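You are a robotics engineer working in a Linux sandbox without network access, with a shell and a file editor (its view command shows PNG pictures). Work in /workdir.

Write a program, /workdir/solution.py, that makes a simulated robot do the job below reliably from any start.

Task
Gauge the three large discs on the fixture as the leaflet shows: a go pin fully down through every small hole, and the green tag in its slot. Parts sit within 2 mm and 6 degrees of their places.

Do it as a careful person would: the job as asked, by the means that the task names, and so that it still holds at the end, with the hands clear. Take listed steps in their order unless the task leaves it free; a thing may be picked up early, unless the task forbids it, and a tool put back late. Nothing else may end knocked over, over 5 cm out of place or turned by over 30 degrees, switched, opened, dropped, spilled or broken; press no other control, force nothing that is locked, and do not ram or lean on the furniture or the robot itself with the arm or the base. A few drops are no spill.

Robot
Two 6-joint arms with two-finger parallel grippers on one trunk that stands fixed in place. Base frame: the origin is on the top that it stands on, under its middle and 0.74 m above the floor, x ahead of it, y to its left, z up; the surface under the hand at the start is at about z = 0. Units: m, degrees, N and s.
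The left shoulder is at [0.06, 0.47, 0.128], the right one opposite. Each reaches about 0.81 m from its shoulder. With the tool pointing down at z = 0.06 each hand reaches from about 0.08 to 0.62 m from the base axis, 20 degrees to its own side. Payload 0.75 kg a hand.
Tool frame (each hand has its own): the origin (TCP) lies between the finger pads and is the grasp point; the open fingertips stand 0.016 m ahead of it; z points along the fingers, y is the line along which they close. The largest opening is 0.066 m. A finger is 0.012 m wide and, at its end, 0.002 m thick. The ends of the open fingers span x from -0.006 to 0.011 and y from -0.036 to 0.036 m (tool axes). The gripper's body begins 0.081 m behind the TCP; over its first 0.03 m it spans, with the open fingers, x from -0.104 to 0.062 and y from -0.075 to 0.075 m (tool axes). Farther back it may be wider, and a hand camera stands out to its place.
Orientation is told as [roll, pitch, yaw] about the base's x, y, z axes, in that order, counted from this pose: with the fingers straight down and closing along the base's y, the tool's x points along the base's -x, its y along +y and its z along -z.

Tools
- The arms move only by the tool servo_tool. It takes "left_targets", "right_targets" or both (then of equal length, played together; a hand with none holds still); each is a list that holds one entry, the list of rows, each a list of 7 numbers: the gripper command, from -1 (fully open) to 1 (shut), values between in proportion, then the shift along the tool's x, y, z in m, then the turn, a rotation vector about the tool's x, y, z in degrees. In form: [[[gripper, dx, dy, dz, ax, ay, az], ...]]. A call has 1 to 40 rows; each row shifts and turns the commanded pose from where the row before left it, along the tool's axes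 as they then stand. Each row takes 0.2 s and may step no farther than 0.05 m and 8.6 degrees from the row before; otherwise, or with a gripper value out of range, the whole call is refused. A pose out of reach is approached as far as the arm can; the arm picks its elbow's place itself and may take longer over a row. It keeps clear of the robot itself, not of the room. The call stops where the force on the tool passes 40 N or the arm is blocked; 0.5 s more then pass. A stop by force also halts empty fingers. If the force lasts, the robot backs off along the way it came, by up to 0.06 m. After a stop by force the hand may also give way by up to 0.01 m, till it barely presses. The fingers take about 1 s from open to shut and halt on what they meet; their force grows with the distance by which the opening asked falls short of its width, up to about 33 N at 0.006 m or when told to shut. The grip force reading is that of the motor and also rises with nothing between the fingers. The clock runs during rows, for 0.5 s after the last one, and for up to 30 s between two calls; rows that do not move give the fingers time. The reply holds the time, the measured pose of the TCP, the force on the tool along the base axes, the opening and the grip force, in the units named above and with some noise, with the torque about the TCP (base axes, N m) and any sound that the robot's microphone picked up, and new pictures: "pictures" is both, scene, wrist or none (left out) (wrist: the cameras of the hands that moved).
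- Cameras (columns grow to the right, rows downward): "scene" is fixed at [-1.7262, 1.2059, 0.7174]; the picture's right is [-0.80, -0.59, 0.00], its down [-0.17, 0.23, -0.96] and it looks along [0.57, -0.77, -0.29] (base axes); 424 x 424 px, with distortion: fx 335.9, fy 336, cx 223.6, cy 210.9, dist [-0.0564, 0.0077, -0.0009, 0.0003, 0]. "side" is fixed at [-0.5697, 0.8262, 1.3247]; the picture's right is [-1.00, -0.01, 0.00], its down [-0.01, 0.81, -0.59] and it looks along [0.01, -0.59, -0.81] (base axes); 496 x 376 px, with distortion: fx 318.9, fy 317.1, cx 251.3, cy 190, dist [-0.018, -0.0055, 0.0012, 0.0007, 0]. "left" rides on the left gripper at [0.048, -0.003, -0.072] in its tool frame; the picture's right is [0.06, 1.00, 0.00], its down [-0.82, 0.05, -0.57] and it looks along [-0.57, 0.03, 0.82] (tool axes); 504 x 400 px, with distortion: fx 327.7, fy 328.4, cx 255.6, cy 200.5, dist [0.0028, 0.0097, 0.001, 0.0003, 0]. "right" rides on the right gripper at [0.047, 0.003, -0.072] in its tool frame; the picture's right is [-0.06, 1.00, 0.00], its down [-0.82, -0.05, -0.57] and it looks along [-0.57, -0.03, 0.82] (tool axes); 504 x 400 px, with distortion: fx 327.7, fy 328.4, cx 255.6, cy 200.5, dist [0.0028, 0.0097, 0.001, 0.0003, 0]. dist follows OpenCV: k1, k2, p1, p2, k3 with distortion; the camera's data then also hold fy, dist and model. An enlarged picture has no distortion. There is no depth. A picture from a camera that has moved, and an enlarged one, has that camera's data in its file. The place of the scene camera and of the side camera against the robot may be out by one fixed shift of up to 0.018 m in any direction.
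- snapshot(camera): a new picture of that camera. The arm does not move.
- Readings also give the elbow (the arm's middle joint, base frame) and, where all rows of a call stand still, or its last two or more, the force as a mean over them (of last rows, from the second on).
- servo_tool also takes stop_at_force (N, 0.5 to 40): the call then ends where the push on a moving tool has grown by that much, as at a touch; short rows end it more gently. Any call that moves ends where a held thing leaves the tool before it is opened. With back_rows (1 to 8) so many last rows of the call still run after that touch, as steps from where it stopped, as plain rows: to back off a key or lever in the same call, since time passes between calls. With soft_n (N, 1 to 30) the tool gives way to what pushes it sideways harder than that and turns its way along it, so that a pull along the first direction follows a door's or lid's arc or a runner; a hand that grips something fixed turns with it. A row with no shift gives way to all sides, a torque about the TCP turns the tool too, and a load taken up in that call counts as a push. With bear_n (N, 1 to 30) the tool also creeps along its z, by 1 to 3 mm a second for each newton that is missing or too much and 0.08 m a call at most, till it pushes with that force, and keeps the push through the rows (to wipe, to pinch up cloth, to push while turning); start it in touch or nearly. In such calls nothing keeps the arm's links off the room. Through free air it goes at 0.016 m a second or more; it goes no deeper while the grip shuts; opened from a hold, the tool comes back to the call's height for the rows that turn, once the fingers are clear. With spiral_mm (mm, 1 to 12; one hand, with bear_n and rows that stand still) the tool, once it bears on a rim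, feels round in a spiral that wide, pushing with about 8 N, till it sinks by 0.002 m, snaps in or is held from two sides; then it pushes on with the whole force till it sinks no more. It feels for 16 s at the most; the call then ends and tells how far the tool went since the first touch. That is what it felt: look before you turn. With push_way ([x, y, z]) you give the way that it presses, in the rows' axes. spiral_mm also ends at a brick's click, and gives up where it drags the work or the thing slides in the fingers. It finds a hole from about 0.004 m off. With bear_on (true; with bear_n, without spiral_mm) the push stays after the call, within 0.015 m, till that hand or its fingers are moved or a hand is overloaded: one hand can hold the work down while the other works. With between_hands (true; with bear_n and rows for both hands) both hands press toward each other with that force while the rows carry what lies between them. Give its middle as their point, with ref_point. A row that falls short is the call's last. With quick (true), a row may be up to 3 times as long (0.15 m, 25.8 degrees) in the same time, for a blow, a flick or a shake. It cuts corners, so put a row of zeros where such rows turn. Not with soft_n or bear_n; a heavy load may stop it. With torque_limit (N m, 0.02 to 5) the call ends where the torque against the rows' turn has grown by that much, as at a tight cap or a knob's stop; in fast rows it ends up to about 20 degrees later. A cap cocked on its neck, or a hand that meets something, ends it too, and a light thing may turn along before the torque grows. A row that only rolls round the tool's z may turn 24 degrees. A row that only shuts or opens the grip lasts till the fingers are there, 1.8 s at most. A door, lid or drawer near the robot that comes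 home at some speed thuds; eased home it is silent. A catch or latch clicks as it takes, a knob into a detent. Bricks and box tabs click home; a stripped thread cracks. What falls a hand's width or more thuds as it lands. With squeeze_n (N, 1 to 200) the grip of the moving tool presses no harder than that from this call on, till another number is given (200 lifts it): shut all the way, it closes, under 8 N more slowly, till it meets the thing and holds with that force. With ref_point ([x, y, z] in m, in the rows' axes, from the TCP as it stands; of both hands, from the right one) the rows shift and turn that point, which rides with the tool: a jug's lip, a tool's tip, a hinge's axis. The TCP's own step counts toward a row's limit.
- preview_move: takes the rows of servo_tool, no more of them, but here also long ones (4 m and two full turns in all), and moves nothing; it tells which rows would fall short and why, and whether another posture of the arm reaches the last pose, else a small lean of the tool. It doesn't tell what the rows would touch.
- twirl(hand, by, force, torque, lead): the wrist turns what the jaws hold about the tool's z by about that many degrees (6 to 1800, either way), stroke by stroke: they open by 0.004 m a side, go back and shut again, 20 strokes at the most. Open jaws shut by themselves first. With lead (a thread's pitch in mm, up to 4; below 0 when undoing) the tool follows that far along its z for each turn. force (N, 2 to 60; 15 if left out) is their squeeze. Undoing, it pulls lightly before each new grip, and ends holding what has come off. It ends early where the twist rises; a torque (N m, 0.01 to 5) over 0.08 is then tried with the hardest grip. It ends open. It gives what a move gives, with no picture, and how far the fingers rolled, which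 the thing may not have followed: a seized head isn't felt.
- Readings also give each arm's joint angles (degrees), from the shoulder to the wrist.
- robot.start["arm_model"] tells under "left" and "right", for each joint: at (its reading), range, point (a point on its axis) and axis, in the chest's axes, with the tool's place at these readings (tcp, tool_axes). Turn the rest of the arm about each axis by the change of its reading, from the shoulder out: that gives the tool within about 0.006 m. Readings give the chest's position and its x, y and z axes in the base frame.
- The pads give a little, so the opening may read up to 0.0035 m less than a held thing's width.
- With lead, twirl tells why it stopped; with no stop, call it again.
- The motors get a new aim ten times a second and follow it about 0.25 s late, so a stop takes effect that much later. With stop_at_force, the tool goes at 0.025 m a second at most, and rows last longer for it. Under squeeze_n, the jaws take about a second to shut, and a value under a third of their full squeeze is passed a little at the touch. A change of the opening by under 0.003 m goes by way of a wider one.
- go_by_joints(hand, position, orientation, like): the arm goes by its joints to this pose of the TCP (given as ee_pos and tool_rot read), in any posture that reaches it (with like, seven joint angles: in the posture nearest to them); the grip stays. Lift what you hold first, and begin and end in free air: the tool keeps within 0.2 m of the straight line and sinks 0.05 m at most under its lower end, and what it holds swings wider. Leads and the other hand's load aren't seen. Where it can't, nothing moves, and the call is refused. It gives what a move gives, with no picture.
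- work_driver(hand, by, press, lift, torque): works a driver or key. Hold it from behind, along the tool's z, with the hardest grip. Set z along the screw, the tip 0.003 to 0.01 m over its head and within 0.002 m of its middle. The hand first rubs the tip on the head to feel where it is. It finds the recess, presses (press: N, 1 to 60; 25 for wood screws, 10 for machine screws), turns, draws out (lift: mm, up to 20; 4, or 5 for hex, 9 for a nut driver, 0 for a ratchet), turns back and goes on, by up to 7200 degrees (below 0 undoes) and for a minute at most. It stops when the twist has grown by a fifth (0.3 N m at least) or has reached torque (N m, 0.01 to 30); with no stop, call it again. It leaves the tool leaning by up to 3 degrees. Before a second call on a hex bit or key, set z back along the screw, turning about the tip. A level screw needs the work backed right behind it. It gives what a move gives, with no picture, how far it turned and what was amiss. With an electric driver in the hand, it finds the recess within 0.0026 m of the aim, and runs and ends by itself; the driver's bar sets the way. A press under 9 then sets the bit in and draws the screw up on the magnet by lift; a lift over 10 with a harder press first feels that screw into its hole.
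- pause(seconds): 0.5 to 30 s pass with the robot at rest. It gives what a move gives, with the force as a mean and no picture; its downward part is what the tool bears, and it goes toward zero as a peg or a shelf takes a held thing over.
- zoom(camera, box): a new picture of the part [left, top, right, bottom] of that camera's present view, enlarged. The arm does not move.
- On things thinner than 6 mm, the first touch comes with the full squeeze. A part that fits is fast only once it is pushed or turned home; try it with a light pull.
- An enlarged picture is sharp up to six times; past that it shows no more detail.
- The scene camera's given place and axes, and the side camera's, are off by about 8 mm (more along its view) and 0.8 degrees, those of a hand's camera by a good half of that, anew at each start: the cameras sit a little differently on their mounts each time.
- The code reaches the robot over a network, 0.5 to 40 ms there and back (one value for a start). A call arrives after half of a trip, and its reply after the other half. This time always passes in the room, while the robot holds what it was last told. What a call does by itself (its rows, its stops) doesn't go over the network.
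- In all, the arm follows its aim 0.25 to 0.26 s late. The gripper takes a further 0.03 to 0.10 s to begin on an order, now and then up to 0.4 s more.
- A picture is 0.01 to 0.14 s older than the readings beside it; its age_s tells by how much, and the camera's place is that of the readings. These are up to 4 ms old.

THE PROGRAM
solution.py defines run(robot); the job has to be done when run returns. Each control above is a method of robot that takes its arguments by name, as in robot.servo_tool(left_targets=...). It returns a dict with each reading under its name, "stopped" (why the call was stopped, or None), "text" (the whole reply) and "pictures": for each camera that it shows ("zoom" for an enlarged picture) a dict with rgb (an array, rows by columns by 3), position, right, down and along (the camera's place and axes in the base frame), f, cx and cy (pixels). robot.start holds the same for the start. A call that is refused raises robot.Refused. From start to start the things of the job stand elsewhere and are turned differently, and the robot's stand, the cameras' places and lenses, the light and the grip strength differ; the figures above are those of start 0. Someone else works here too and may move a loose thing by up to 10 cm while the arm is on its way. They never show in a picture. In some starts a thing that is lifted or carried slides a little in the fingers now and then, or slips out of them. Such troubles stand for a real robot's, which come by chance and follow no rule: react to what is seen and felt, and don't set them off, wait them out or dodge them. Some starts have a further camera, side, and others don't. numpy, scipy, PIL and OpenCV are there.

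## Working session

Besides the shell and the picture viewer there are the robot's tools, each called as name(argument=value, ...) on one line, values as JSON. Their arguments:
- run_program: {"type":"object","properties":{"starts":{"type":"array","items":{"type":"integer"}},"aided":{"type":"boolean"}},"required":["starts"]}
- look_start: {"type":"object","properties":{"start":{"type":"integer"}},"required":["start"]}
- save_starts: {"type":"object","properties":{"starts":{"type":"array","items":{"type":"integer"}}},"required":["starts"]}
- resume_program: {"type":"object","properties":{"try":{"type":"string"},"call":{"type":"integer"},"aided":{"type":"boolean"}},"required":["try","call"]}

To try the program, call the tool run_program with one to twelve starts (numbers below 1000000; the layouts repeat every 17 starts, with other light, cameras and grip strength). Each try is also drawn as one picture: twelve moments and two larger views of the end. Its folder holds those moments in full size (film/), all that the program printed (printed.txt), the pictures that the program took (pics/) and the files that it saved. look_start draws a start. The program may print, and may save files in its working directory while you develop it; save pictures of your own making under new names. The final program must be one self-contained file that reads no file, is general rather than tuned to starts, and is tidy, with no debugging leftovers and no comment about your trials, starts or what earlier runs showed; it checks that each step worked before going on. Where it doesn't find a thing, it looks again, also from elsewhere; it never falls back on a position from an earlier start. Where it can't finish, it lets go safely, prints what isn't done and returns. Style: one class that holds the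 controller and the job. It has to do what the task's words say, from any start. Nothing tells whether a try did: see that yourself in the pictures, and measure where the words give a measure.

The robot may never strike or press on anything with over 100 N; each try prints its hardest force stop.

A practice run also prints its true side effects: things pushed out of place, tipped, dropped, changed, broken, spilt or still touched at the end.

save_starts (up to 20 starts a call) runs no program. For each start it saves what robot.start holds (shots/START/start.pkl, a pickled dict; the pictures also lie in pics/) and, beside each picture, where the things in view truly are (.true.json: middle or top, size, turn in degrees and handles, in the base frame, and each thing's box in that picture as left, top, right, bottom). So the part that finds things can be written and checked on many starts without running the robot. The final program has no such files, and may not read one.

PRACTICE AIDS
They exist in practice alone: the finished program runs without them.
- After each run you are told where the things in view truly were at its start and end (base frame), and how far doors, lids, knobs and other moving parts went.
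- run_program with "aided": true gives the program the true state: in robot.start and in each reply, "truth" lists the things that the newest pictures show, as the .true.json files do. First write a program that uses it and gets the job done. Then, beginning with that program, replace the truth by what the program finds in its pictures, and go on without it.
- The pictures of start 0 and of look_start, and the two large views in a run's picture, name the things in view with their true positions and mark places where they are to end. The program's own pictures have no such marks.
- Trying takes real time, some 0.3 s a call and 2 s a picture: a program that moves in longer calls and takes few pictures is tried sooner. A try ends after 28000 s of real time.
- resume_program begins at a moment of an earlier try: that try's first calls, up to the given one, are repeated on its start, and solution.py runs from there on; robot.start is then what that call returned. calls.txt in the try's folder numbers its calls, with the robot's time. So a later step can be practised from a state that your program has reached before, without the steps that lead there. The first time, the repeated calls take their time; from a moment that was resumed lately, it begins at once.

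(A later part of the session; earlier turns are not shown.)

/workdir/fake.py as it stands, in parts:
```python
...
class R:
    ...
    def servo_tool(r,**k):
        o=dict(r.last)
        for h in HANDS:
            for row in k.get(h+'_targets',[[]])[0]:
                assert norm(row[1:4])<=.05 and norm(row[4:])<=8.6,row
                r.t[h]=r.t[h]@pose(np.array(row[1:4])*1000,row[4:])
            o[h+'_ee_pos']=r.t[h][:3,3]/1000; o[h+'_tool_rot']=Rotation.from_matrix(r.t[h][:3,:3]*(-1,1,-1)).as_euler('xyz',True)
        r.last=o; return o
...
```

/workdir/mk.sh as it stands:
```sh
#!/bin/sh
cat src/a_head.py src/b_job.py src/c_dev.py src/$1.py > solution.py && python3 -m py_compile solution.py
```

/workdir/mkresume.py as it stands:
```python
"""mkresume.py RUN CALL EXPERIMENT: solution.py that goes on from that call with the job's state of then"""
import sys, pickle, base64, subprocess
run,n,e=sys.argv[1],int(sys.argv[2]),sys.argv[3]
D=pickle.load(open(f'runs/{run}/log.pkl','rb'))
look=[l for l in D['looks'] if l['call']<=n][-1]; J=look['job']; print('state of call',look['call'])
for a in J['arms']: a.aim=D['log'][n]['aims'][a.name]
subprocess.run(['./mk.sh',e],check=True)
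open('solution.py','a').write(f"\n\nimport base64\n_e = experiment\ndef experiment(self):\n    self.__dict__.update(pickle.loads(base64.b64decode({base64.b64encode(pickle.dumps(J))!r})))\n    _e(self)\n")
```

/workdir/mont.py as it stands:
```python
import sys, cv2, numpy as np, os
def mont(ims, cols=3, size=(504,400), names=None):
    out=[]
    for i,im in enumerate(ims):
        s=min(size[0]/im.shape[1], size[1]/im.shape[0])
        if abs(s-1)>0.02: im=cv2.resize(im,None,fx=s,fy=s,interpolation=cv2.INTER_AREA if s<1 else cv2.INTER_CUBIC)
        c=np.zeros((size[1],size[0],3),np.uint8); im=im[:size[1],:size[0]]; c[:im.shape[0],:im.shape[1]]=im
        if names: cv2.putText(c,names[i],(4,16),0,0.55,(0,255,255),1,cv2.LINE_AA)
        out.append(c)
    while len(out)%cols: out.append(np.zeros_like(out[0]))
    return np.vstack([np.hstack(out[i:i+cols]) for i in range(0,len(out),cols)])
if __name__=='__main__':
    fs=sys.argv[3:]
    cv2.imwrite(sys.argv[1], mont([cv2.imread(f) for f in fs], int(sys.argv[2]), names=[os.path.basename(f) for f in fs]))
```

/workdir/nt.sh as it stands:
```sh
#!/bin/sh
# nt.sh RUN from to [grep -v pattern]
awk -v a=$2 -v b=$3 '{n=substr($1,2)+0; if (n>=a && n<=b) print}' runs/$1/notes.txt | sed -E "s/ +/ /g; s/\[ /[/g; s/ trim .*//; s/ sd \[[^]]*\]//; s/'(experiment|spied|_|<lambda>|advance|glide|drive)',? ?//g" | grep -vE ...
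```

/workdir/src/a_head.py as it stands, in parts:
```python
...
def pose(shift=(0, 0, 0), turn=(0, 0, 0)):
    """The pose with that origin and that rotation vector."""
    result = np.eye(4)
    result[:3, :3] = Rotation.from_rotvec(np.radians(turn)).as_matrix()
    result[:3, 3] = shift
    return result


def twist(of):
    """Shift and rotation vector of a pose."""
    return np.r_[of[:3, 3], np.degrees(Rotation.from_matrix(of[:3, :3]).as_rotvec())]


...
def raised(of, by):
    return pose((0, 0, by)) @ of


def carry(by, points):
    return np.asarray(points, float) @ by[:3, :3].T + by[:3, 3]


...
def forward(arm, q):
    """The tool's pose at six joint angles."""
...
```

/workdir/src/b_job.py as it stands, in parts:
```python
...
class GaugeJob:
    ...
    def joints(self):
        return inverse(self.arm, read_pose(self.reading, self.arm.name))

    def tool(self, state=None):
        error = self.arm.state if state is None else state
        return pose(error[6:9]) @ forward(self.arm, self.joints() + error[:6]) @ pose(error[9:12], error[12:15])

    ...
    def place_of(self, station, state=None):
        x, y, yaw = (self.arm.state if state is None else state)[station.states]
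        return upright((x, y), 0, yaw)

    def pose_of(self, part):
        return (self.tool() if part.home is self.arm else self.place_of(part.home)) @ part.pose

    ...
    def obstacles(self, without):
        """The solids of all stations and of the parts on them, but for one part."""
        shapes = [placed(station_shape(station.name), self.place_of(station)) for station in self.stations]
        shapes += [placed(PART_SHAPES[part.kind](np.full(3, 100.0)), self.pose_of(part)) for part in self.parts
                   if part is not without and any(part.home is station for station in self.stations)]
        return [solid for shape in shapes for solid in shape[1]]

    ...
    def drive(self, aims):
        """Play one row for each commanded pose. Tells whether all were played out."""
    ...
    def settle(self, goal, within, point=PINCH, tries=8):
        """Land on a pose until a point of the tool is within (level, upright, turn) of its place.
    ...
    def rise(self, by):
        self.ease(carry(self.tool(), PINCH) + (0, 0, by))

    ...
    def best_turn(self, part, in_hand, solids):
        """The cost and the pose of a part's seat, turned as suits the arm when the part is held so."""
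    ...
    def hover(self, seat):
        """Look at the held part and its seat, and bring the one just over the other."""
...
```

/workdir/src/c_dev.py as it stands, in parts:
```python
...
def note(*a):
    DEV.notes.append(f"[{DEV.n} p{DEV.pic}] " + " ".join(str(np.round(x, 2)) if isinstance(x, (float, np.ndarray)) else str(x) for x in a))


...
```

View /workdir/runs/013_start12/film.png

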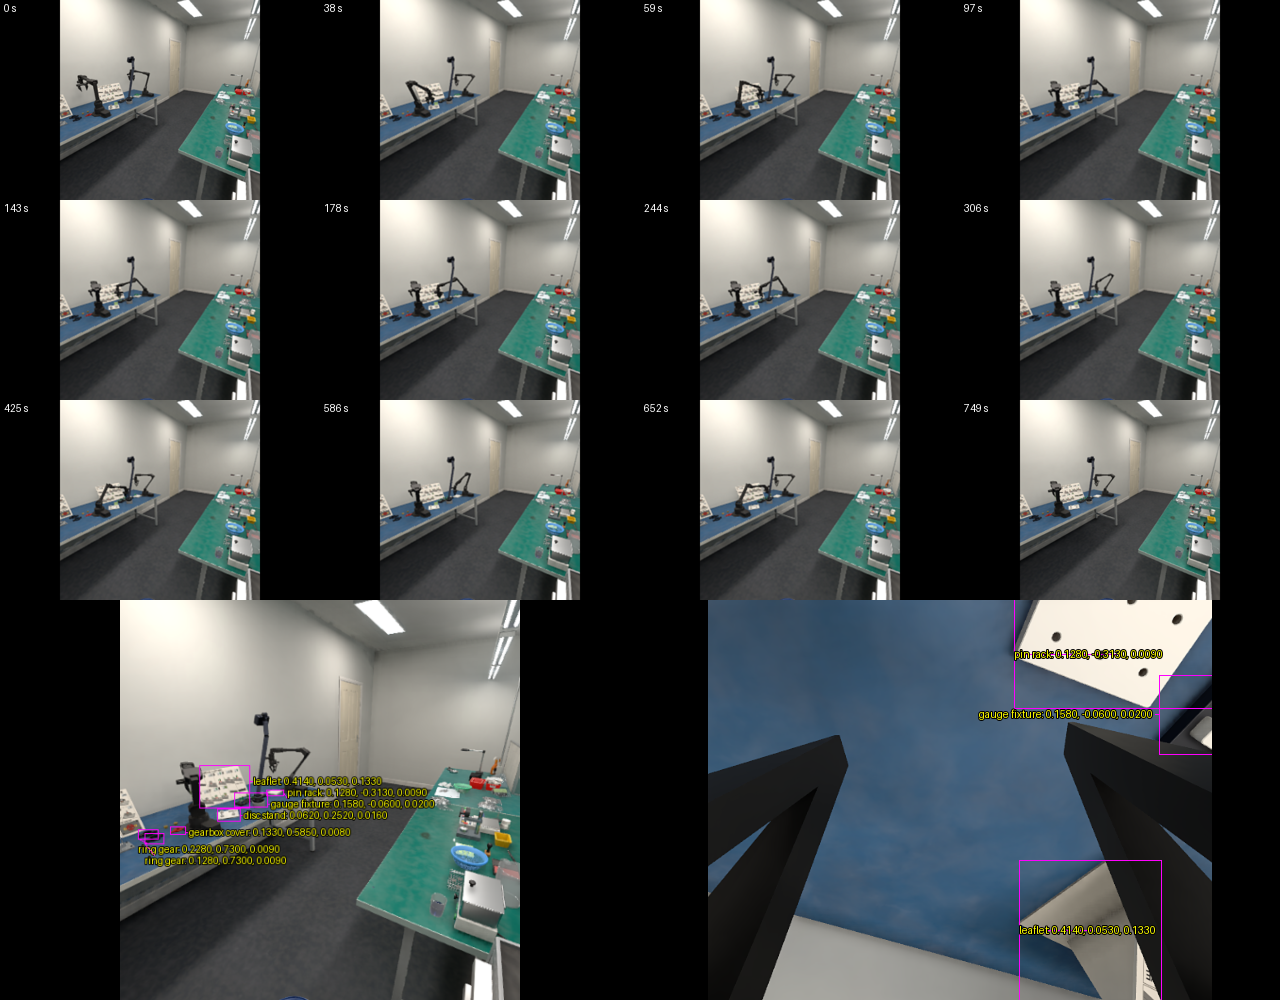

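```bash
cd /workdir && python3 show.py 013_start12 2 1.5 150 151 -155 -167
```

```text
(no output)
```

View /workdir/my/a.png

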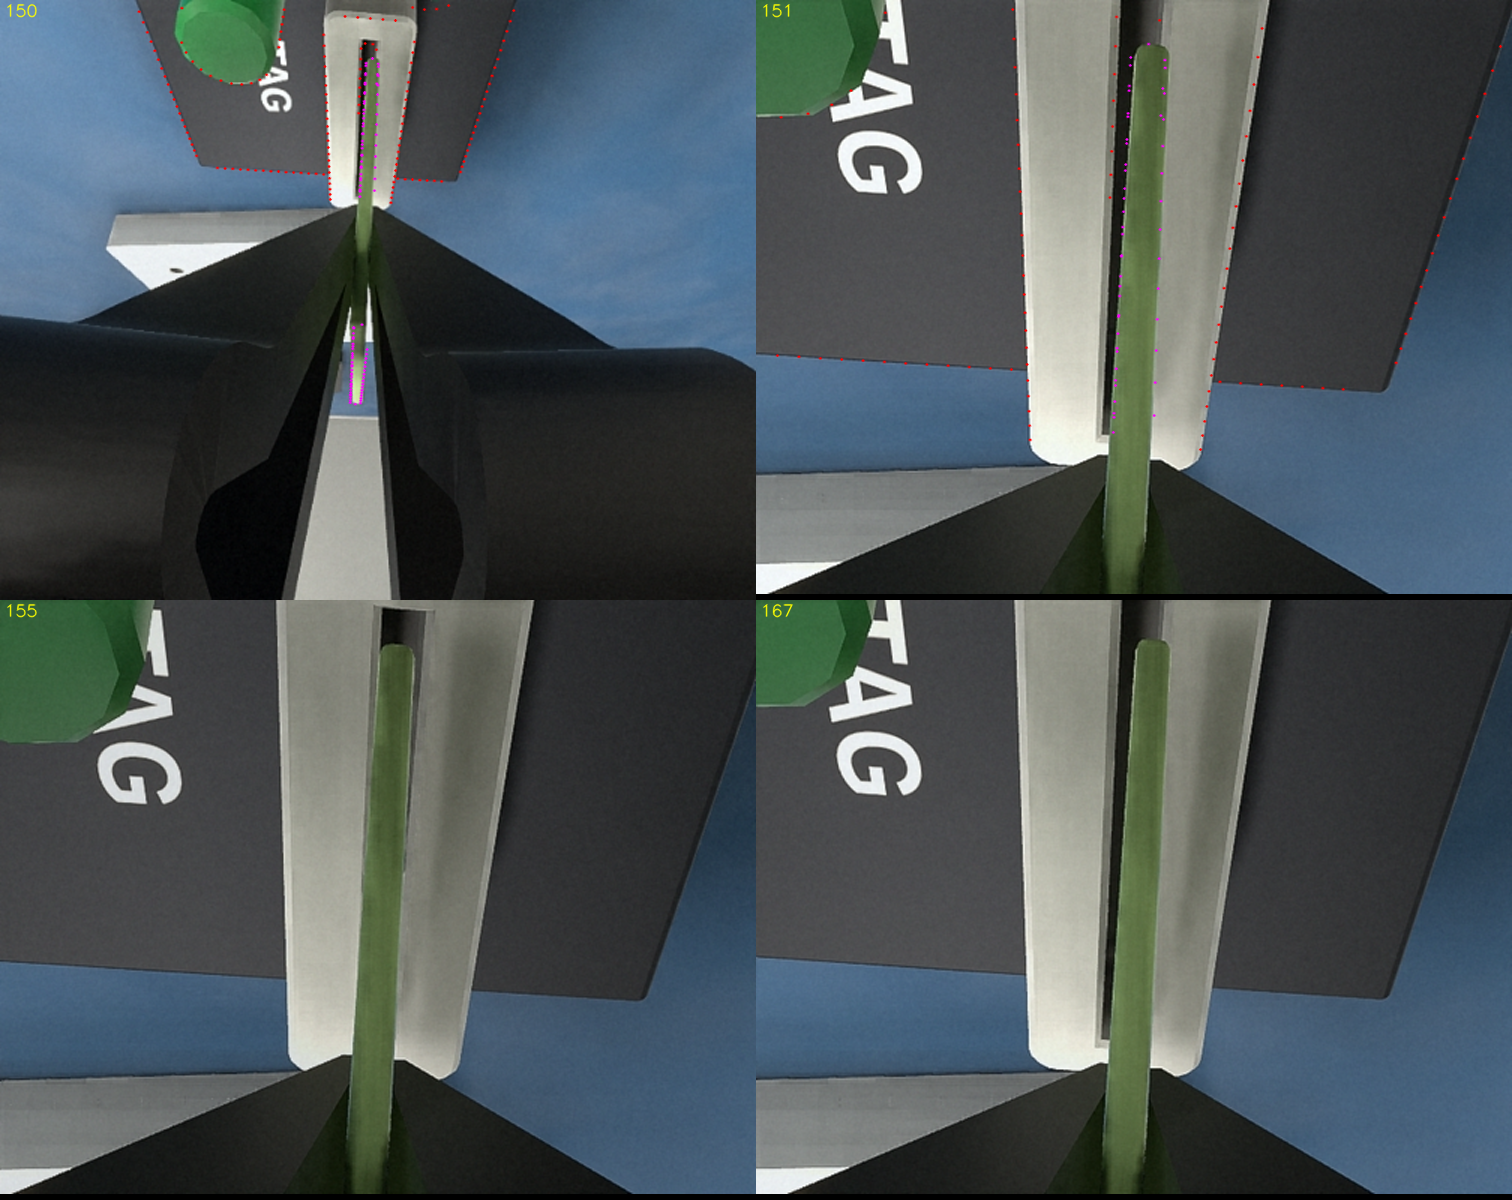

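```bash
cd /workdir && python3 show.py 013_start13 2 1.5 114 115 118 119; python3 - <<'E'
import json,glob
f=sorted(glob.glob('/workdir/shots/0/pics/*.true.json'))
for x in f:
    for t in json.load(open(x)) if isinstance(json.load(open(x)),list) else json.load(open(x)).get('things',[]):
        if 'tag' in str(t)[:80]: print(str(t)[:400])
E
tail -c 2500 runs/013_start13/printed.txt
```

```text
{'name': 'gauged tag', 'centre': [0.199, 0.208, 0.041], 'size': [0.05, 0.002, 0.056], 'yaw': -102.0, 'tilt': 0, 'foot_top_z': [0.013, 0.069]}
{'name': 'gauged tag', 'centre': [0.199, 0.208, 0.041], 'size': [0.05, 0.002, 0.056], 'yaw': -102.0, 'tilt': 0, 'foot_top_z': [0.013, 0.069]}
{'name': 'gauged tag', 'centre': [0.199, 0.208, 0.041], 'size': [0.05, 0.002, 0.056], 'yaw': -102.0, 'tilt': 0, 'foot_top_z': [0.013, 0.069], 'box': [65, 213, 75, 222]}
{'name': 'gauged tag', 'centre': [0.199, 0.208, 0.041], 'size': [0.05, 0.002, 0.056], 'yaw': -102.0, 'tilt': 0, 'foot_top_z': [0.013, 0.069], 'box': [75, 235, 86, 250]}
tries [3, 2, 2, 2, 3, 2, 2, 2, 3, 2, 2, 2, 7] not done ['tag 1']
calls 519 pictures 135 time 674.9
```

View /workdir/my/a.png

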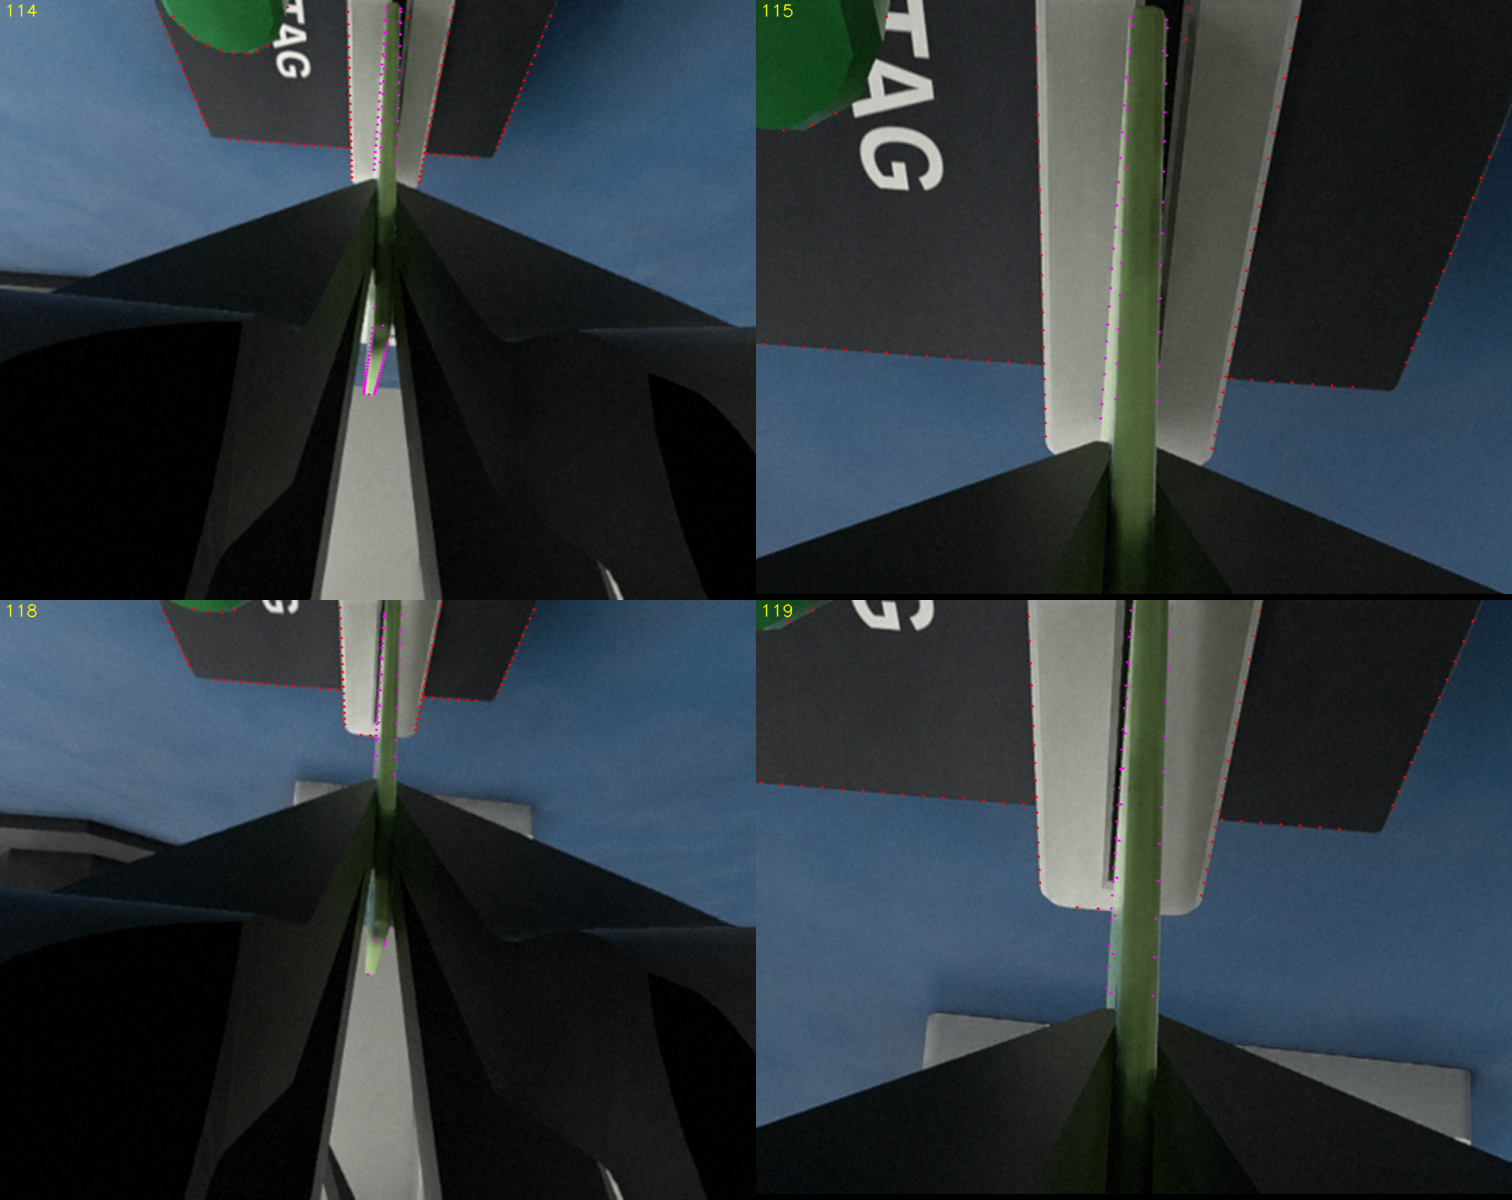

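```bash
cd /workdir && cat > src/e4.py <<'E'


def experiment(self):
    part = self.arm.held; arm = self.arm; style = part.style
    seat = self.best_turn(part, part.pose, self.obstacles(part))[1]
    for off in [(0, 0), (1, 0), (0, 1), (-1, 0), (0, -1), (1, 1)]:
        self.hover(seat)
        fx = self.place_of(self.fixture)
        target = carry(fx, seat[:3, 3])
        goal = raised(fx @ pose((*off, 0)) @ seat @ inv(part.pose), style.depth + 4.5)
        self.settle(goal, (0.6, 1.5, 0.8), part.pose[:3, 3])
        at = lambda: twist(inv(fx @ seat) @ self.pose_of(part)).round(1)
        note("TRIAL", off, at())
        way = (-self.tool()[2, :3]).tolist()
        t0 = self.reading["time"]
        self.reading = self.robot.servo_tool(left_targets=[[[1, 0, 0, 0, 0, 0, 0]] * 5], bear_n=5, spiral_mm=3, push_way=way)
        note("RESULT", at(), self.reading["left_force"], self.reading["time"] - t0, self.reading["stopped"], [l for l in self.reading["text"].splitlines() if not l.startswith(("left_", "right_", "chest", "time"))])
        self.drive([arm.aim] * 3)
        note("STILL", at(), self.reading["left_force"])
        arm.aim = forward(arm, self.joints() + arm.trim)
        self.rise(style.depth + 7 - at()[2])
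    self.hover(seat)
E
python3 mkresume.py 013_start12 521 e4
```

```text
state of call 517
```

resume_program(try="013_start12", call=521, aided=true)

```text
start 12: the program ran to its end; ended at 852 s after 88 calls; force stops 0; side effects: hg tag is still touched; picture: runs/014_start12/film.png
truly, at the start (base frame, m): gauged tag middle [0.074, 0.2, 0.041], turned -123.0 degrees; pin rack middle [0.128, -0.314, 0.009], turned -82.0 degrees; gearbox cover middle [0.133, 0.585, 0.008], turned -86.0 degrees; ring gear middle [0.228, 0.73, 0.009], turned -98.0 degrees; gauge fixture middle [0.158, -0.06, 0.02], turned -90.0 degrees
truly, at the end (base frame, m): gauged tag middle [0.17, -0.176, 0.064], turned -89.0 degrees; gauge fixture middle [0.158, -0.06, 0.02], turned -90.0 degrees; pin rack middle [0.128, -0.313, 0.009], turned -82.0 degrees; leaflet middle [0.414, 0.053, 0.133], turned -99.0 degrees; disc stand middle [0.062, 0.252, 0.016], turned -123.0 degrees
calls 88 pictures 14 time 851.6
```

```bash
cd /workdir && W=520 ./nt.sh 014_start12 0 640 "see "
```

```text
[2 p2] held tag 123 0.84 0.84 moved [-0.2 -0. -0. 0.4 0.2 0.2] foot [9.7 -1. 46.3] w 1.3
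[7 p2] settle True 5 from [-0.8 0.1 -1.6] to [-0.1 -0.2 0.5] [-0.1 0.2 0.1]
[7 p2] settle True 0 from [-0.1 -0.2 0.5] to [-0.1 -0.2 0.5] [-0.1 0.2 0.1]
[7 p2] TRIAL (0, 0) [-0.1 -0.2 19. -0.1 0.2 0.1]
[8 p2] STOPPED [] stopped in row 5 (left hand): it sank and bears again, or is held from two sides; the commanded pose is now the measured one
[8 p2] RESULT [-0.9 2.6 0.1 -0.1 -0.4 -1.6] [1.5, -10.8, 4.5] 12.9 stopped in row 5 (left hand): it sank and bears again, or is held from two sides; the commanded pose is now the measured one ["left joints allow a turn about the tool's z of: [160.0, -190.0]", 'the left tool went since the first touch: [-0.0011, 0.0031, -0.0136]', 'stopped in row 5 (left hand): it sank and bears again, or is held from two sides; the commanded pose is now the measured one']
[9 p2] STILL [-0.9 2.5 0.1 -0.1 -0.4 -1.7] [1.0, -10.2, 4.5]
[10 p2] ease (-0.0 -0.1 -20.9 F4) (0.0 -2.1 0.5 F-6)
[12 p4] held tag 129 0.91 0.9 moved [-0.4 0. -0.2 0.1 -5.2 0.3] foot [5.8 -0.8 46.6] w 1.3
[14 p4] settle True 2 from [-0.7 -3.5 5.4] to [0.4 0.6 1.5] [0.1 -0. -0. ]
[15 p4] settle True 1 from [-0.6 0.6 1.5] to [-0.2 0.1 -0. ] [0.1 0.1 0.1]
[15 p4] TRIAL (1, 0) [0.8 0.1 18.5 0.1 0.1 0.1]
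[16 p4] RESULT [1.3 3.2 13. -1.1 -0.1 -3.1] [-2.8, 9.9, 7.2] 17.6 None ["left joints allow a turn about the tool's z of: [160.0, -190.0]", 'the left tool went since the first touch: [0.0005, 0.0056, -0.0013]']
[17 p4] STILL [1.3 3.2 13. -1.1 -0.2 -3. ] [-2.1, 7.4, 8.3]
[19 p4] ease (-0.0 -0.1 -8.0 F8) (3.3 0.8 -3.6 F-4) (3.6 -0.2 2.5 F-6)
[21 p6] held tag 112 0.78 0.82 moved [-0.2 -0. 0. -0.1 -0.8 0.9] foot [9. -0.6 46.5] w 1.3
[28 p6] settle True 7 from [5.7 6. 3.8] to [-0.1 0.4 -1.9] [0.1 -0. 0.1]
[32 p6] settle True 4 from [-0.2 -0.6 -1.9] to [0.8 -0.1 1.1] [0. -0.1 0. ]
[32 p6] TRIAL (0, 1) [0.8 0.9 19.6 0. -0.1 0. ]
[33 p6] RESULT [1. -0.5 12.6 -0.9 -0.3 -2.7] [0.9, -3.4, 5.6] 17.8 None ["left joints allow a turn about the tool's z of: [160.0, -190.0]", 'the left tool went since the first touch: [0.0004, 0.0004, -0.001]']
[34 p6] STILL [0.8 -0.2 12.5 -0.8 -0.2 -2.7] [-1.1, 2.6, 4.8]
[35 p6] ease (-0.0 -0.0 -8.5 F5) (-0.8 1.8 -0.5 F-7)
[37 p8] held tag 122 0.85 0.84 moved [-0.2 0.1 -0.2 0.1 -3.4 0.5] foot [7.2 -0.7 46.5] w 1.3
[41 p8] settle True 4 from [-0.4 0.9 2.6] to [0.3 -0.6 0.7] [-0. -0.1 0. ]
[46 p8] settle True 5 from [1.3 -0.6 0.7] to [-0.7 0.4 0.4] [-0.1 0.2 -0.1]
[46 p8] TRIAL (-1, 0) [-1.7 0.4 18.9 -0.1 0.2 -0.1]
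[47 p8] STOPPED [] stopped in row 5 (left hand): it sank and bears again, or is held from two sides; the commanded pose is now the measured one
[47 p8] RESULT [-0.4 -1.2 -1.4 -0.6 -0.3 -0.7] [0.4, -1.5, 2.4] 5.5 stopped in row 5 (left hand): it sank and bears again, or is held from two sides; the commanded pose is now the measured one ["left joints allow a turn about the tool's z of: [160.0, -180.0]", 'the left tool went since the first touch: [0.0001, -0.0004, -0.0131]', 'stopped in row 5 (left hand): it sank and bears again, or is held from two sides; the commanded pose is now the measured one']
[48 p8] STILL [-0.4 -1.2 -1.4 -0.6 -0.3 -0.7] [0.2, -3.2, 0.9]
[50 p8] ease (-0.0 -0.1 -22.4 F1) (-0.0 -0.3 -8.5 F-8) (0.4 -3.2 5.7 F-5)
[52 p10] held tag 116 0.77 0.83 moved [-0.1 -0. -0.5 0.3 1.5 0.2] foot [10.6 -1. 45.7] w 1.3
[60 p10] settle True 8 from [-0.2 -1.5 8. ] to [-0.9 0.5 -1.5] [0.1 0.1 0.1]
[64 p10] settle True 4 from [-0.9 1.5 -1.5] to [0.3 0.4 0.3] [0.2 0.1 0.1]
[64 p10] TRIAL (0, -1) [0.3 -0.6 18.8 0.2 0.1 0.1]
[65 p10] STOPPED [] stopped in row 5 (left hand): it sank and bears again, or is held from two sides; the commanded pose is now the measured one
[65 p10] RESULT [-0.6 0. -2.4 -0.9 -1.1 -0.6] [0.5, -4.5, 1.3] 18.5 stopped in row 5 (left hand): it sank and bears again, or is held from two sides; the commanded pose is now the measured one ["left joints allow a turn about the tool's z of: [160.0, -190.0]", 'the left tool went since the first touch: [-0.0022, 0.0028, -0.0154]', 'stopped in row 5 (left hand): it sank and bears again, or is held from two sides; the commanded pose is now the measured one']
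[66 p10] STILL [-0.7 0. -2.3 -0.9 -1.1 -0.7] [0.6, -3.8, 0.8]
[68 p10] ease (0.0 -0.1 -23.3 F1) (0.6 -2.7 -2.0 F-4) (0.6 -2.5 1.9 F-6)
[70 p12] held tag 117 0.82 0.82 moved [-0.3 0. -0.1 0.1 -2.7 0.4] foot [7.6 -0.8 46.5] w 1.3
[77 p12] settle True 7 from [0.2 -6.4 5.5] to [-0.3 0. 0.5] [-0. 0.1 -0.1]
[81 p12] settle True 4 from [-1.3 -1. 0.5] to [0.3 -0.6 1.2] [0. 0. 0.1]
[81 p12] TRIAL (1, 1) [1.3 0.4 19.7 0. 0. 0.1]
[82 p12] STOPPED [] stopped in row 5 (left hand): it sank and bears again, or is held from two sides; the commanded pose is now the measured one
[82 p12] RESULT [1.4 0.7 11.7 -0.8 -0.5 -1.2] [-2.7, 9.3, -1.3] 9.8 stopped in row 5 (left hand): it sank and bears again, or is held from two sides; the commanded pose is now the measured one ["left joints allow a turn about the tool's z of: [160.0, -180.0]", 'the left tool went since the first touch: [-0.0003, 0.0015, -0.0031]', 'stopped in row 5 (left hand): it sank and bears again, or is held from two sides; the commanded pose is now the measured one']
[83 p12] STILL [1.4 0.8 11.7 -0.8 -0.5 -1.2] [-2.6, 9.1, -0.4]
[84 p12] ease (-0.0 -0.0 -9.3 F-0) (-0.0 -3.6 11.0 F-5)
[86 p14] held tag SLID 125 0.77 0.86 moved [1.2 0.1 -5.7 -0.2 -3.3 0.4] foot [8.7 -0.5 41. ] w 1.3
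[88 p14] settle True 1 from [1.3 -2.2 8.5] to [1.4 0.5 -0.5] [0. 0.1 0.2]
```

```bash
cd /workdir && grep -l "descend" runs/*/notes.txt; f=$(grep -l "descend" runs/*/notes.txt | tail -1); head -48 $f | sed -E "s/ +/ /g" | cut -c1-170; python3 - <<'E'
import pickle
D=pickle.load(open('/workdir/runs/014_start12/log.pkl','rb'))
print(D['log'][9]['text'])
E
```

```text
runs/009_start2/notes.txt
[2 p0] shift [0. 0. 5.] went [-0.11 -0.09 2.6 ] [-0.1 0.04 0.08] F [0.3, 1.0, -5.5]
[3 p0] shift [0. 0. 5.] went [0.05 0.08 5.79] [-0.01 0. -0.03] F [-0.8, 1.4, -4.5]
[4 p0] shift [0. 0. 5.] went [0.1 0. 3.4] [-0.1 0.04 0.08] F [0.6, 1.7, -4.8]
[5 p0] shift [0. 0. 5.] went [-0.16 0.28 4.49] [-0.01 -0. -0.02] F [1.7, 4.3, -5.4]
[5 p0] lift
[5 p0] [-1.3 -1.4 -1.4 -1.3 -1.4]
[5 p0] [-0.8 -0.9 -0.8 -0.8 -0.6]
[5 p0] [23.7 26.3 32.1 35.5 40. ]
[6 p0] shift [ 0. 0. -15.] went [ 1.16 1.96 -5.95] [ 0.73 -0.3 -0.14] F [8.0, 14.7, 0.7]
[20 p0] pause
[20 p0] [-0.4 -0.4 -0.4 -0.5 -0.5 -0.5 -0.4 -0.4 -0.4 -0.4 -0.4 -0.4 -0.4 -0.4]
[20 p0] [1.4 1.3 1.3 1.3 1.3 1.2 1.3 1.3 1.3 1.3 1.4 1.4 1.5 1.5]
[20 p0] [34.1 34.2 34.3 34.3 34.4 34.5 34.4 34.6 34.8 35.2 35.4 35.6 35.7 35.9]
[40 p0] still
[40 p0] [-0.4 -0.4 -0.4 -0.4 -0.4 -0.4 -0.4 -0.4 -0.4 -0.4 -0.4 -0.4 -0.2 -0.2 -0.2 -0.2 -0.2 -0.2 -0.2 -0.2]
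[40 p0] [1.5 1.5 1.5 1.6 1.7 1.7 1.7 1.7 1.7 1.7 1.7 1.7 1.8 1.8 1.9 1.9 1.9 1.9 1.9 1.9]
[40 p0] [36. 36.1 36.2 36.3 36.4 36.4 36.5 36.6 36.6 36.7 36.8 36.9 36.9 36.9 37. 37.1 37.1 37.2 37.3 37.3]
[42 p0] shift [ 0. 0. -8.] went [ 0.83 1.95 -2.71] [ 0.52 -0.32 -0.21] F [8.3, 17.1, 2.9]
[43 p0] shift [ 0. 0. -3.] went [-0.09 0.29 -1.51] [ 0.09 -0.03 0.11] F [8.7, 18.2, 2.4]
[44 p0] shift [ 0. 0. -3.] went [-0.21 -0.91 -5.89] [-0.28 0.12 -0.08] F [10.0, 20.5, 1.5]
[45 p0] shift [ 0. 0. -3.] went [-0.22 -0.18 -2.2 ] [-0. 0. 0.01] F [9.1, 20.3, 1.7]
[46 p0] shift [ 0. 0. -3.] went [ 0.12 0.28 -0.2 ] [ 0.09 -0.04 0. ] F [6.0, 11.4, 0.5]
[47 p0] shift [ 0. 0. -3.] went [ 0.22 0.87 -3.12] [ 0.18 -0.07 0.12] F [7.6, 16.4, 1.1]
[48 p0] shift [ 0. 0. -3.] went [-0.45 -0.65 -3.49] [-0.09 0.04 -0.09] F [7.9, 16.2, 1.7]
[49 p0] shift [ 0. 0. -3.] went [ 0.23 0.66 -0.91] [ 0.18 -0.07 0.11] F [8.3, 16.1, 1.4]
[50 p0] shift [ 0. 0. -3.] went [-0.47 -0.55 -4.7 ] [-0.09 0.04 0.02] F [7.2, 15.7, 0.8]
[51 p0] shift [ 0. 0. -3.] went [0.48 1.13 0.69] [ 0.28 -0.12 0.01] F [4.9, 10.5, 1.5]
[52 p0] shift [ 0. 0. -3.] went [-0.26 -0.55 -4. ] [-0.09 0.04 0.02] F [6.2, 14.0, 1.3]
[52 p0] descend 0
[52 p0] [2. 1.8 1.5 1.7 1.9 1.4 1.7 1.2 1.7 1.4]
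[52 p0] [6. 5.1 4.9 5.2 6.1 5.4 6.1 5.5 6.6 6.1]
[52 p0] [66.9 61. 58.8 58.6 55.5 52. 51.1 46.4 47.1 43.1]
[54 p0] shift [ 0. 0. -8.] went [-0.33 2.3 -3.43] [ 0.69 0.09 -0.07] F [9.1, 19.6, 1.4]
[55 p0] shift [-1.4 -4.25 -3. ] went [-2.08 -4.1 -2.97] [-0.09 0.04 0.04] F [9.7, 19.1, 2.5]
[56 p0] shift [-0.58 -2.6 -3. ] went [-1.46 -2.82 -3.48] [-0.09 0.04 -0.07] F [9.5, 18.6, 1.3]
[57 p0] shift [-0. -1.47 -3. ] went [-0.5 -0.69 -2.39] [ 0.09 -0.04 0.02] F [9.0, 19.1, 1.4]
[58 p0] shift [ 0.2 -1.19 -3. ] went [-0.27 -1.66 -2.9 ] [-0. 0.01 0.23] F [8.6, 19.0, 1.0]
[59 p0] shift [ 0.3 -0.53 -3. ] went [ 0.86 -1.18 -3.5 ] [-0. 0. -0.08] F [9.4, 19.0, 1.0]
[60 p0] shift [-0.04 -0.06 -3. ] went [ 0.07 -0.49 -0.9 ] [-0. 0.01 0.11] F [6.8, 15.2, 0.3]
[61 p0] shift [-0.07 0.14 -3. ] went [ 0.53 0.56 -1.3 ] [ 0.18 -0.07 0.01] F [7.6, 16.8, 1.8]
[62 p0] shift [-0.28 -0.09 -3. ] went [ 0.48 0.84 -0.7 ] [ 0.28 -0.12 -0.09] F [6.1, 14.2, 2.4]
[63 p0] shift [-0.47 -0.42 -3. ] went [-0.34 -0.67 -3.9 ] [0. 0. 0.02] F [6.0, 13.4, 1.3]
[64 p0] shift [-0.34 -0.15 -3. ] went [-0.49 -0.93 -4.2 ] [-0.18 0.08 0.01] F [7.1, 15.8, 1.0]
[64 p0] descend 0.4
[64 p0] [ 1.5 0. -0.5 -0.8 0.1 0.2 0.7 1.2 0.8 0.4]
[64 p0] [ 6.5 3.7 3. 1.3 0.1 -0.3 0.2 1.1 0.4 -0.5]
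[64 p0] [74.8 71.3 68.9 66. 62.5 61.6 60.3 59.6 55.7 51.5]
[66 p0] shift [ 0. 0. -8.] went [-1.53 0.72 -2.57] [ 0.43 -0.27 0.09] F [7.4, 17.9, 2.8]
time: 664.8
left_ee_pos: [0.1624, -0.1612, 0.0643]
left_tool_rot: [4.3, -30.2, -93.4]
left_force: [1.0, -10.2, 4.5]
left_mean force: [1.79, -10.22, 4.52]
left_ft_torque: [0.44, -0.02, -0.02]
left_gripper_width: 0.0013
left_gripper_force: 22.0
left_joint angles: [80.0, 42.7, 0.0, 61.1, 3.4, 45.9, -14.0]
left_elbow: [0.1029, 0.227, 0.3081]
right_ee_pos: [0.206, -0.4007, 0.1956]
right_tool_rot: [2.7, 1.0, 32.1]
right_force: [0.3, -0.7, -0.9]
right_mean force: [0.39, 0.31, 0.01]
right_ft_torque: [-0.01, 0.02, -0.03]
right_gripper_width: 0.066
right_gripper_force: 0.1
right_joint angles: [22.3, -37.0, 0.0, 128.6, 2.5, 89.9, -9.9]
right_elbow: [-0.063, -0.5209, 0.403]
left joints allow a turn about the tool's z of: [160.0, -190.0]
chest position: [-0.0001, 0.0001, 0.1278]
chest axes: [[1.0, 0.0, 0.0], [0.0, 1.0, 0.0], [0.0, 0.0, 1.0]]
```

```bash
cd /workdir && W=230 ./nt.sh 013_start12 30 330 "see |fingers|settle True 0" | grep -vE "ease \(\S+ \S+ (-26|-13|3[0-9])" | head -90
```

```text
[31 p12] held disc 271 0.97 0.97 moved [0.1 0.2 -0.4 -0.5 -0.5 -0.4] foot [2.3 -0. 11.1] w 42.9
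[34 p12] settle True 2 from [0.7 2.5 -2.9] to [-0.3 -1.4 -0.1] [-0. -0. -0.1]
[36 p14] held disc 270 0.97 0.97 moved [0.1 0.1 -0.3 -0.4 -0.6 -0.4] foot [2.2 -0. 11.1] w 42.9
[38 p14] settle True 2 from [0.2 -1.4 -1.1] to [-0. -0.4 -0.3] [-0.2 -0. -0.2]
[40 p14] ease (-0.1 -0.5 12.7 F2) (-0.4 1.2 6.7 F4) (-0.2 0.4 0.4 F12)
[43 p14] ease (-0.0 -0.0 -12.0 F-1) (0.2 -0.8 -2.6 F-6) (-0.1 0.1 0.5 F-5)
[46 p16] measure disc 1 True 301 [0.96 0.89 0.68 0.64] 0.96 [-0. 0.2 0.5 -0. -0.2 -0.1]
[46 p16] ===== pin 1 from rack t 68.5
[47 p16] PLAN pin cost 5.46 lean -20.0 heading 77.62 q [73. -17. 148. -2. 69. -4.] strain 0.55 gap 3.18
[60 p19] ===== pin 1 from right t 87.3
[63 p21] held pin 0 0.0 0.0 moved [0. -0. 0. 0. 0. -0.] foot [-9.3 -0.1 39.8] w 10.6
[67 p21] settle True 3 from [3.7 -1.5 -2.6] to [0.1 0.8 -1.4] [-0.1 -0.2 0.1]
[69 p23] held pin 0 0.0 0.0 moved [0. -0. 0. 0. 0. -0.] foot [-9.3 -0.1 39.8] w 10.6
[71 p23] settle True 2 from [0.1 1.5 -1.3] to [-0. 0. 0.2] [0.1 -0.2 0.1]
[75 p23] ease (0.0 -0.0 22.6 F2) (-0.4 -0.9 17.9 F3) (0.2 0.4 11.5 F3) (0.5 0.6 2.6 F4) (0.3 0.6 0.7 F11)
[81 p24] measure pin 1 False 0 [0. 0. 0. 0.] 0.0 [0. 0. 0. 0. 0. 0.]
[81 p24] ===== pin 2 from rack t 114.0
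[81 p24] PLAN pin cost 2.54 lean 0.0 heading 57.81 q [57. -31. 155. 0. 56. -1.] strain 0.59 gap 4.44
[86 p26] settle True 1 from [0.6 -2.6 2.2] to [0.2 1.2 1.6] [0.7 -0.6 -0.1]
[95 p27] ===== pin 2 from right t 131.1
[98 p29] held pin 27 0.9 0.9 moved [-0.1 0.5 0.1 0.7 -0.8 -0.1] foot [1.5 -0.4 41.9] w 10.6
[101 p29] settle True 2 from [1.8 -2. -1.8] to [0.1 -1.8 -0.5] [-0.5 0.1 0.2]
[103 p31] held pin 26 0.87 0.87 moved [0. 0.4 -0. 0.2 -0.8 -0. ] foot [1.7 -0.2 41.8] w 10.6
[109 p31] settle True 6 from [0.1 -1.6 -1.3] to [-0.1 0.5 1.5] [0.2 0.1 -0.3]
[110 p31] ease (-0.0 0.5 24.0 F3) (-0.6 -0.1 18.2 F12)
[111 p31] ease (0.0 0.0 -6.0 F12) (0.1 -0.2 2.6 F-5)
[111 p31] ===== pin 2 from right t 155.7
[114 p33] held pin 29 0.91 0.91 moved [-0.1 0.4 -0. -0.4 0.9 -0. ] foot [2.5 0.1 41.8] w 10.6
[116 p33] settle True 1 from [0.8 -1.7 2.4] to [-0.5 -0.1 -0.2] [0.2 -0. 0.1]
[118 p35] held pin 26 0.81 0.8 moved [-0.1 0.4 -0.1 -0.4 1. -0. ] foot [2.6 0.2 41.7] w 10.6
[119 p35] settle True 1 from [-0.3 -0.3 -1.2] to [-0.3 -0.1 -0.4] [0. 0. -0.1]
[122 p35] ease (-0.3 -0.1 22.2 F1) (-0.3 -1.1 18.0 F9) (-1.9 1.7 11.7 F9) (-2.3 4.0 9.1 F14)
[124 p35] ease (0.0 -0.0 -14.9 F14) (2.8 -0.1 -5.2 F-6) (3.1 0.8 2.8 F-5)
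[124 p35] ===== pin 2 from right t 169.8
[127 p37] held pin 18 0.58 0.58 moved [1. -0.2 0.3 -0.3 1. 0.1] foot [3.8 -0.5 42.2] w 10.6
[129 p37] settle True 1 from [-2.1 -0. 1.4] to [0.8 0.3 1.3] [-0.1 -0.3 0. ]
[131 p39] held pin SLID 20 0.45 0.65 moved [-2.9 0.7 -3.2 -1.3 -0.5 -0.1] foot [-1.1 1. 38.6] w 10.6
[135 p39] settle True 4 from [-2.9 4.3 5.6] to [0.2 0. 2.2] [0. -0.1 0. ]
[137 p39] ease (0.1 -0.0 24.7 F3) (-0.3 -0.7 17.8 F7) (-1.5 3.6 15.7 F13)
[138 p39] ease (-0.0 -0.0 -8.3 F13) (-0.3 -0.6 1.3 F-6)
[138 p39] ===== pin 2 from right t 187.7
[141 p41] held pin 17 0.46 0.48 moved [0. 0. 0. -0. -0. 0.] foot [-1.1 1. 38.6] w 10.6
[144 p43] held pin 18 0.49 0.56 moved [0. 0. 0. -0. -0. 0.] foot [-1.1 1. 38.6] w 10.6
[147 p43] settle True 3 from [-1.2 0. 0.9] to [0.1 -0.4 0.3] [0.1 -0. -0. ]
[151 p43] ease (0.1 -0.5 22.8 F1) (-0.2 -0.5 16.4 F3) (-0.6 -0.3 8.5 F3) (1.9 -0.3 1.4 F4) (2.1 -0.4 0.4 F10)
[157 p44] measure pin 2 False 20 [0.41 0.37 0.37 0.22] 0.41 [0. 0. 0. 0. 0. -10.]
[157 p44] ===== pin 3 from rack t 208.3
[157 p44] PLAN pin cost 1.74 lean 5.0 heading 77.81 q [76. -33. 156. 0. 52. -2.] strain 0.42 gap 5.47
[169 p47] ===== pin 3 from right t 222.5
[172 p49] held pin 30 0.81 0.81 moved [-0.1 0.1 -0.1 0.1 -0.6 -0. ] foot [4.8 0.1 42.2] w 10.6
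[175 p51] held pin 29 0.78 0.79 moved [-0.1 0.2 0. 0.3 -0.5 -0. ] foot [4.8 0. 42.4] w 10.6
[182 p51] settle True 7 from [-0.7 -1. 1.8] to [-0.4 -0.1 -0.1] [-0.1 0. 0.3]
[185 p51] ease (-0.4 -0.1 22.3 F2) (-0.3 0.3 18.8 F8) (0.1 0.5 8.5 F6) (-0.2 0.1 0.6 F5)
[191 p52] measure pin 3 True 45 [0.92 0.92 0.71 0.66] 0.92 [0.2 0. -0.4 -0.3 -0.3 -100. ]
[191 p52] ===== disc 2 from stand t 251.2
[192 p52] PLAN disc cost 0.44 lean 0.0 heading -103.18 q [94. -23. 153. -0. 51. -9.] strain 0.12 gap 12.0
[194 p53] measure disc 2 True 156 [0.65 0.67 0.66 0.66] 0.99 [-34.9 40. 23.3 0.2 -0.3 82. ]
[194 p53] ===== disc 2 from stand t 259.6
[194 p53] PLAN disc cost 0.67 lean -5.0 heading -60.91 q [91. -19. 150. 3. 54. 28.] strain 0.12 gap 11.12
[199 p55] settle True 1 from [0.4 2.6 1. ] to [0.3 0.8 0.4] [0.1 -0.1 0.1]
[202 p55] ease (0.3 0.8 18.5 F1) (0.2 0.6 10.8 F4) (0.6 0.5 2.7 F4) (0.7 -0.5 -0.2 F4)
[206 p56] ===== disc 2 from left t 274.8
[209 p58] held disc 266 0.94 0.95 moved [-0.5 0.1 3.1 -0.3 0.3 -0.3] foot [1.3 -0. 15.1] w 42.9
[212 p58] settle True 2 from [-1.6 1. -0.9] to [0.5 -1.6 1.1] [-0.2 0.1 0.1]
[214 p60] held disc 269 0.95 0.94 moved [-0.5 0.1 3.2 -0.2 0.2 -0.3] foot [1.2 -0. 15.1] w 42.9
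[217 p60] settle True 3 from [0.8 -2.1 0.6] to [-0.6 -0.2 -0.3] [0. -0.2 0.2]
[219 p60] ease (-0.6 -0.2 12.6 F2) (-0.9 0.3 6.9 F4) (-0.0 -0.2 0.7 F11)
[221 p60] ease (-0.0 0.0 -12.0 F3) (0.2 -0.8 -1.0 F-6)
[224 p62] measure disc 2 True 304 [0.97 0.69 0.68 0.64] 0.97 [-0. 0.1 0.4 -0.1 0.4 0.1]
[224 p62] ===== pin 4 from rack t 296.0
[225 p62] PLAN pin cost 1.05 lean 5.0 heading 58.05 q [46. -29. 154. 1. 50. -12.] strain 0.22 gap 10.2
[237 p65] ===== pin 4 from right t 312.5
[240 p67] held pin 27 0.79 0.79 moved [-0.1 -0.3 -0. -0.1 -0.5 0. ] foot [5.8 -0.1 44.4] w 10.6
[242 p67] settle True 1 from [-0.3 -1.7 -0.7] to [0.4 -0.2 0.3] [0.3 -0.3 -0.1]
[244 p69] held pin 34 1.0 1.0 moved [-0.1 -0.4 -0.1 -0.4 -0.3 0. ] foot [6. 0. 44.3] w 10.6
[246 p69] settle True 2 from [0.2 -0.7 0.5] to [-0.3 0.6 1.6] [0.1 -0.1 -0.2]
[249 p69] ease (-0.4 0.7 24.1 F2) (-0.5 -0.4 16.3 F4) (0.2 0.5 7.5 F4) (-0.0 0.4 0.3 F9)
[256 p70] measure pin 4 True 46 [0.96 0.94 0.77 0.64] 0.96 [-0.2 0.1 0. 0.1 0.1 -60. ]
[256 p70] ===== pin 5 from rack t 333.6
[256 p70] PLAN pin cost 1.11 lean 10.0 heading 67.43 q [64. -33. 156. 1. 46. -4.] strain 0.22 gap 6.46
[269 p73] ===== pin 5 from right t 347.7
[272 p75] held pin 31 0.72 0.72 moved [-0.1 0. 0.1 -0.2 -0.7 0. ] foot [7.6 -0.2 42.4] w 10.8
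[275 p77] held pin 43 1.0 1.0 moved [-0. 0.2 0. -0.1 -0.5 0. ] foot [7.8 -0.1 42.4] w 10.8
[278 p77] ease (-0.4 0.4 23.4 F3) (-0.7 0.1 15.3 F4) (-0.3 0.4 7.0 F5) (-0.3 0.3 0.2 F9)
[284 p78] measure pin 5 True 43 [0.9 0.85 0.62 0.52] 0.9 [0.4 0. 0.3 0.2 -0.4 -40. ]
[284 p78] ===== pin 6 from rack t 363.1
[284 p78] PLAN pin cost 0.8 lean 15.0 heading 87.92 q [77. -32. 157. 4. 40. -14.] strain 0.21 gap 6.74
[297 p81] ===== pin 6 from right t 377.6
[300 p83] held pin 44 0.88 0.77 moved [-0.1 -0.4 -0.1 -0.6 -1.4 0.1] foot [11.3 0.1 40.7] w 10.6
[303 p85] held pin 46 0.92 0.75 moved [-0. -0.3 -0.1 -0.5 -1.4 0.1] foot [11.4 0.1 40.8] w 10.6
```

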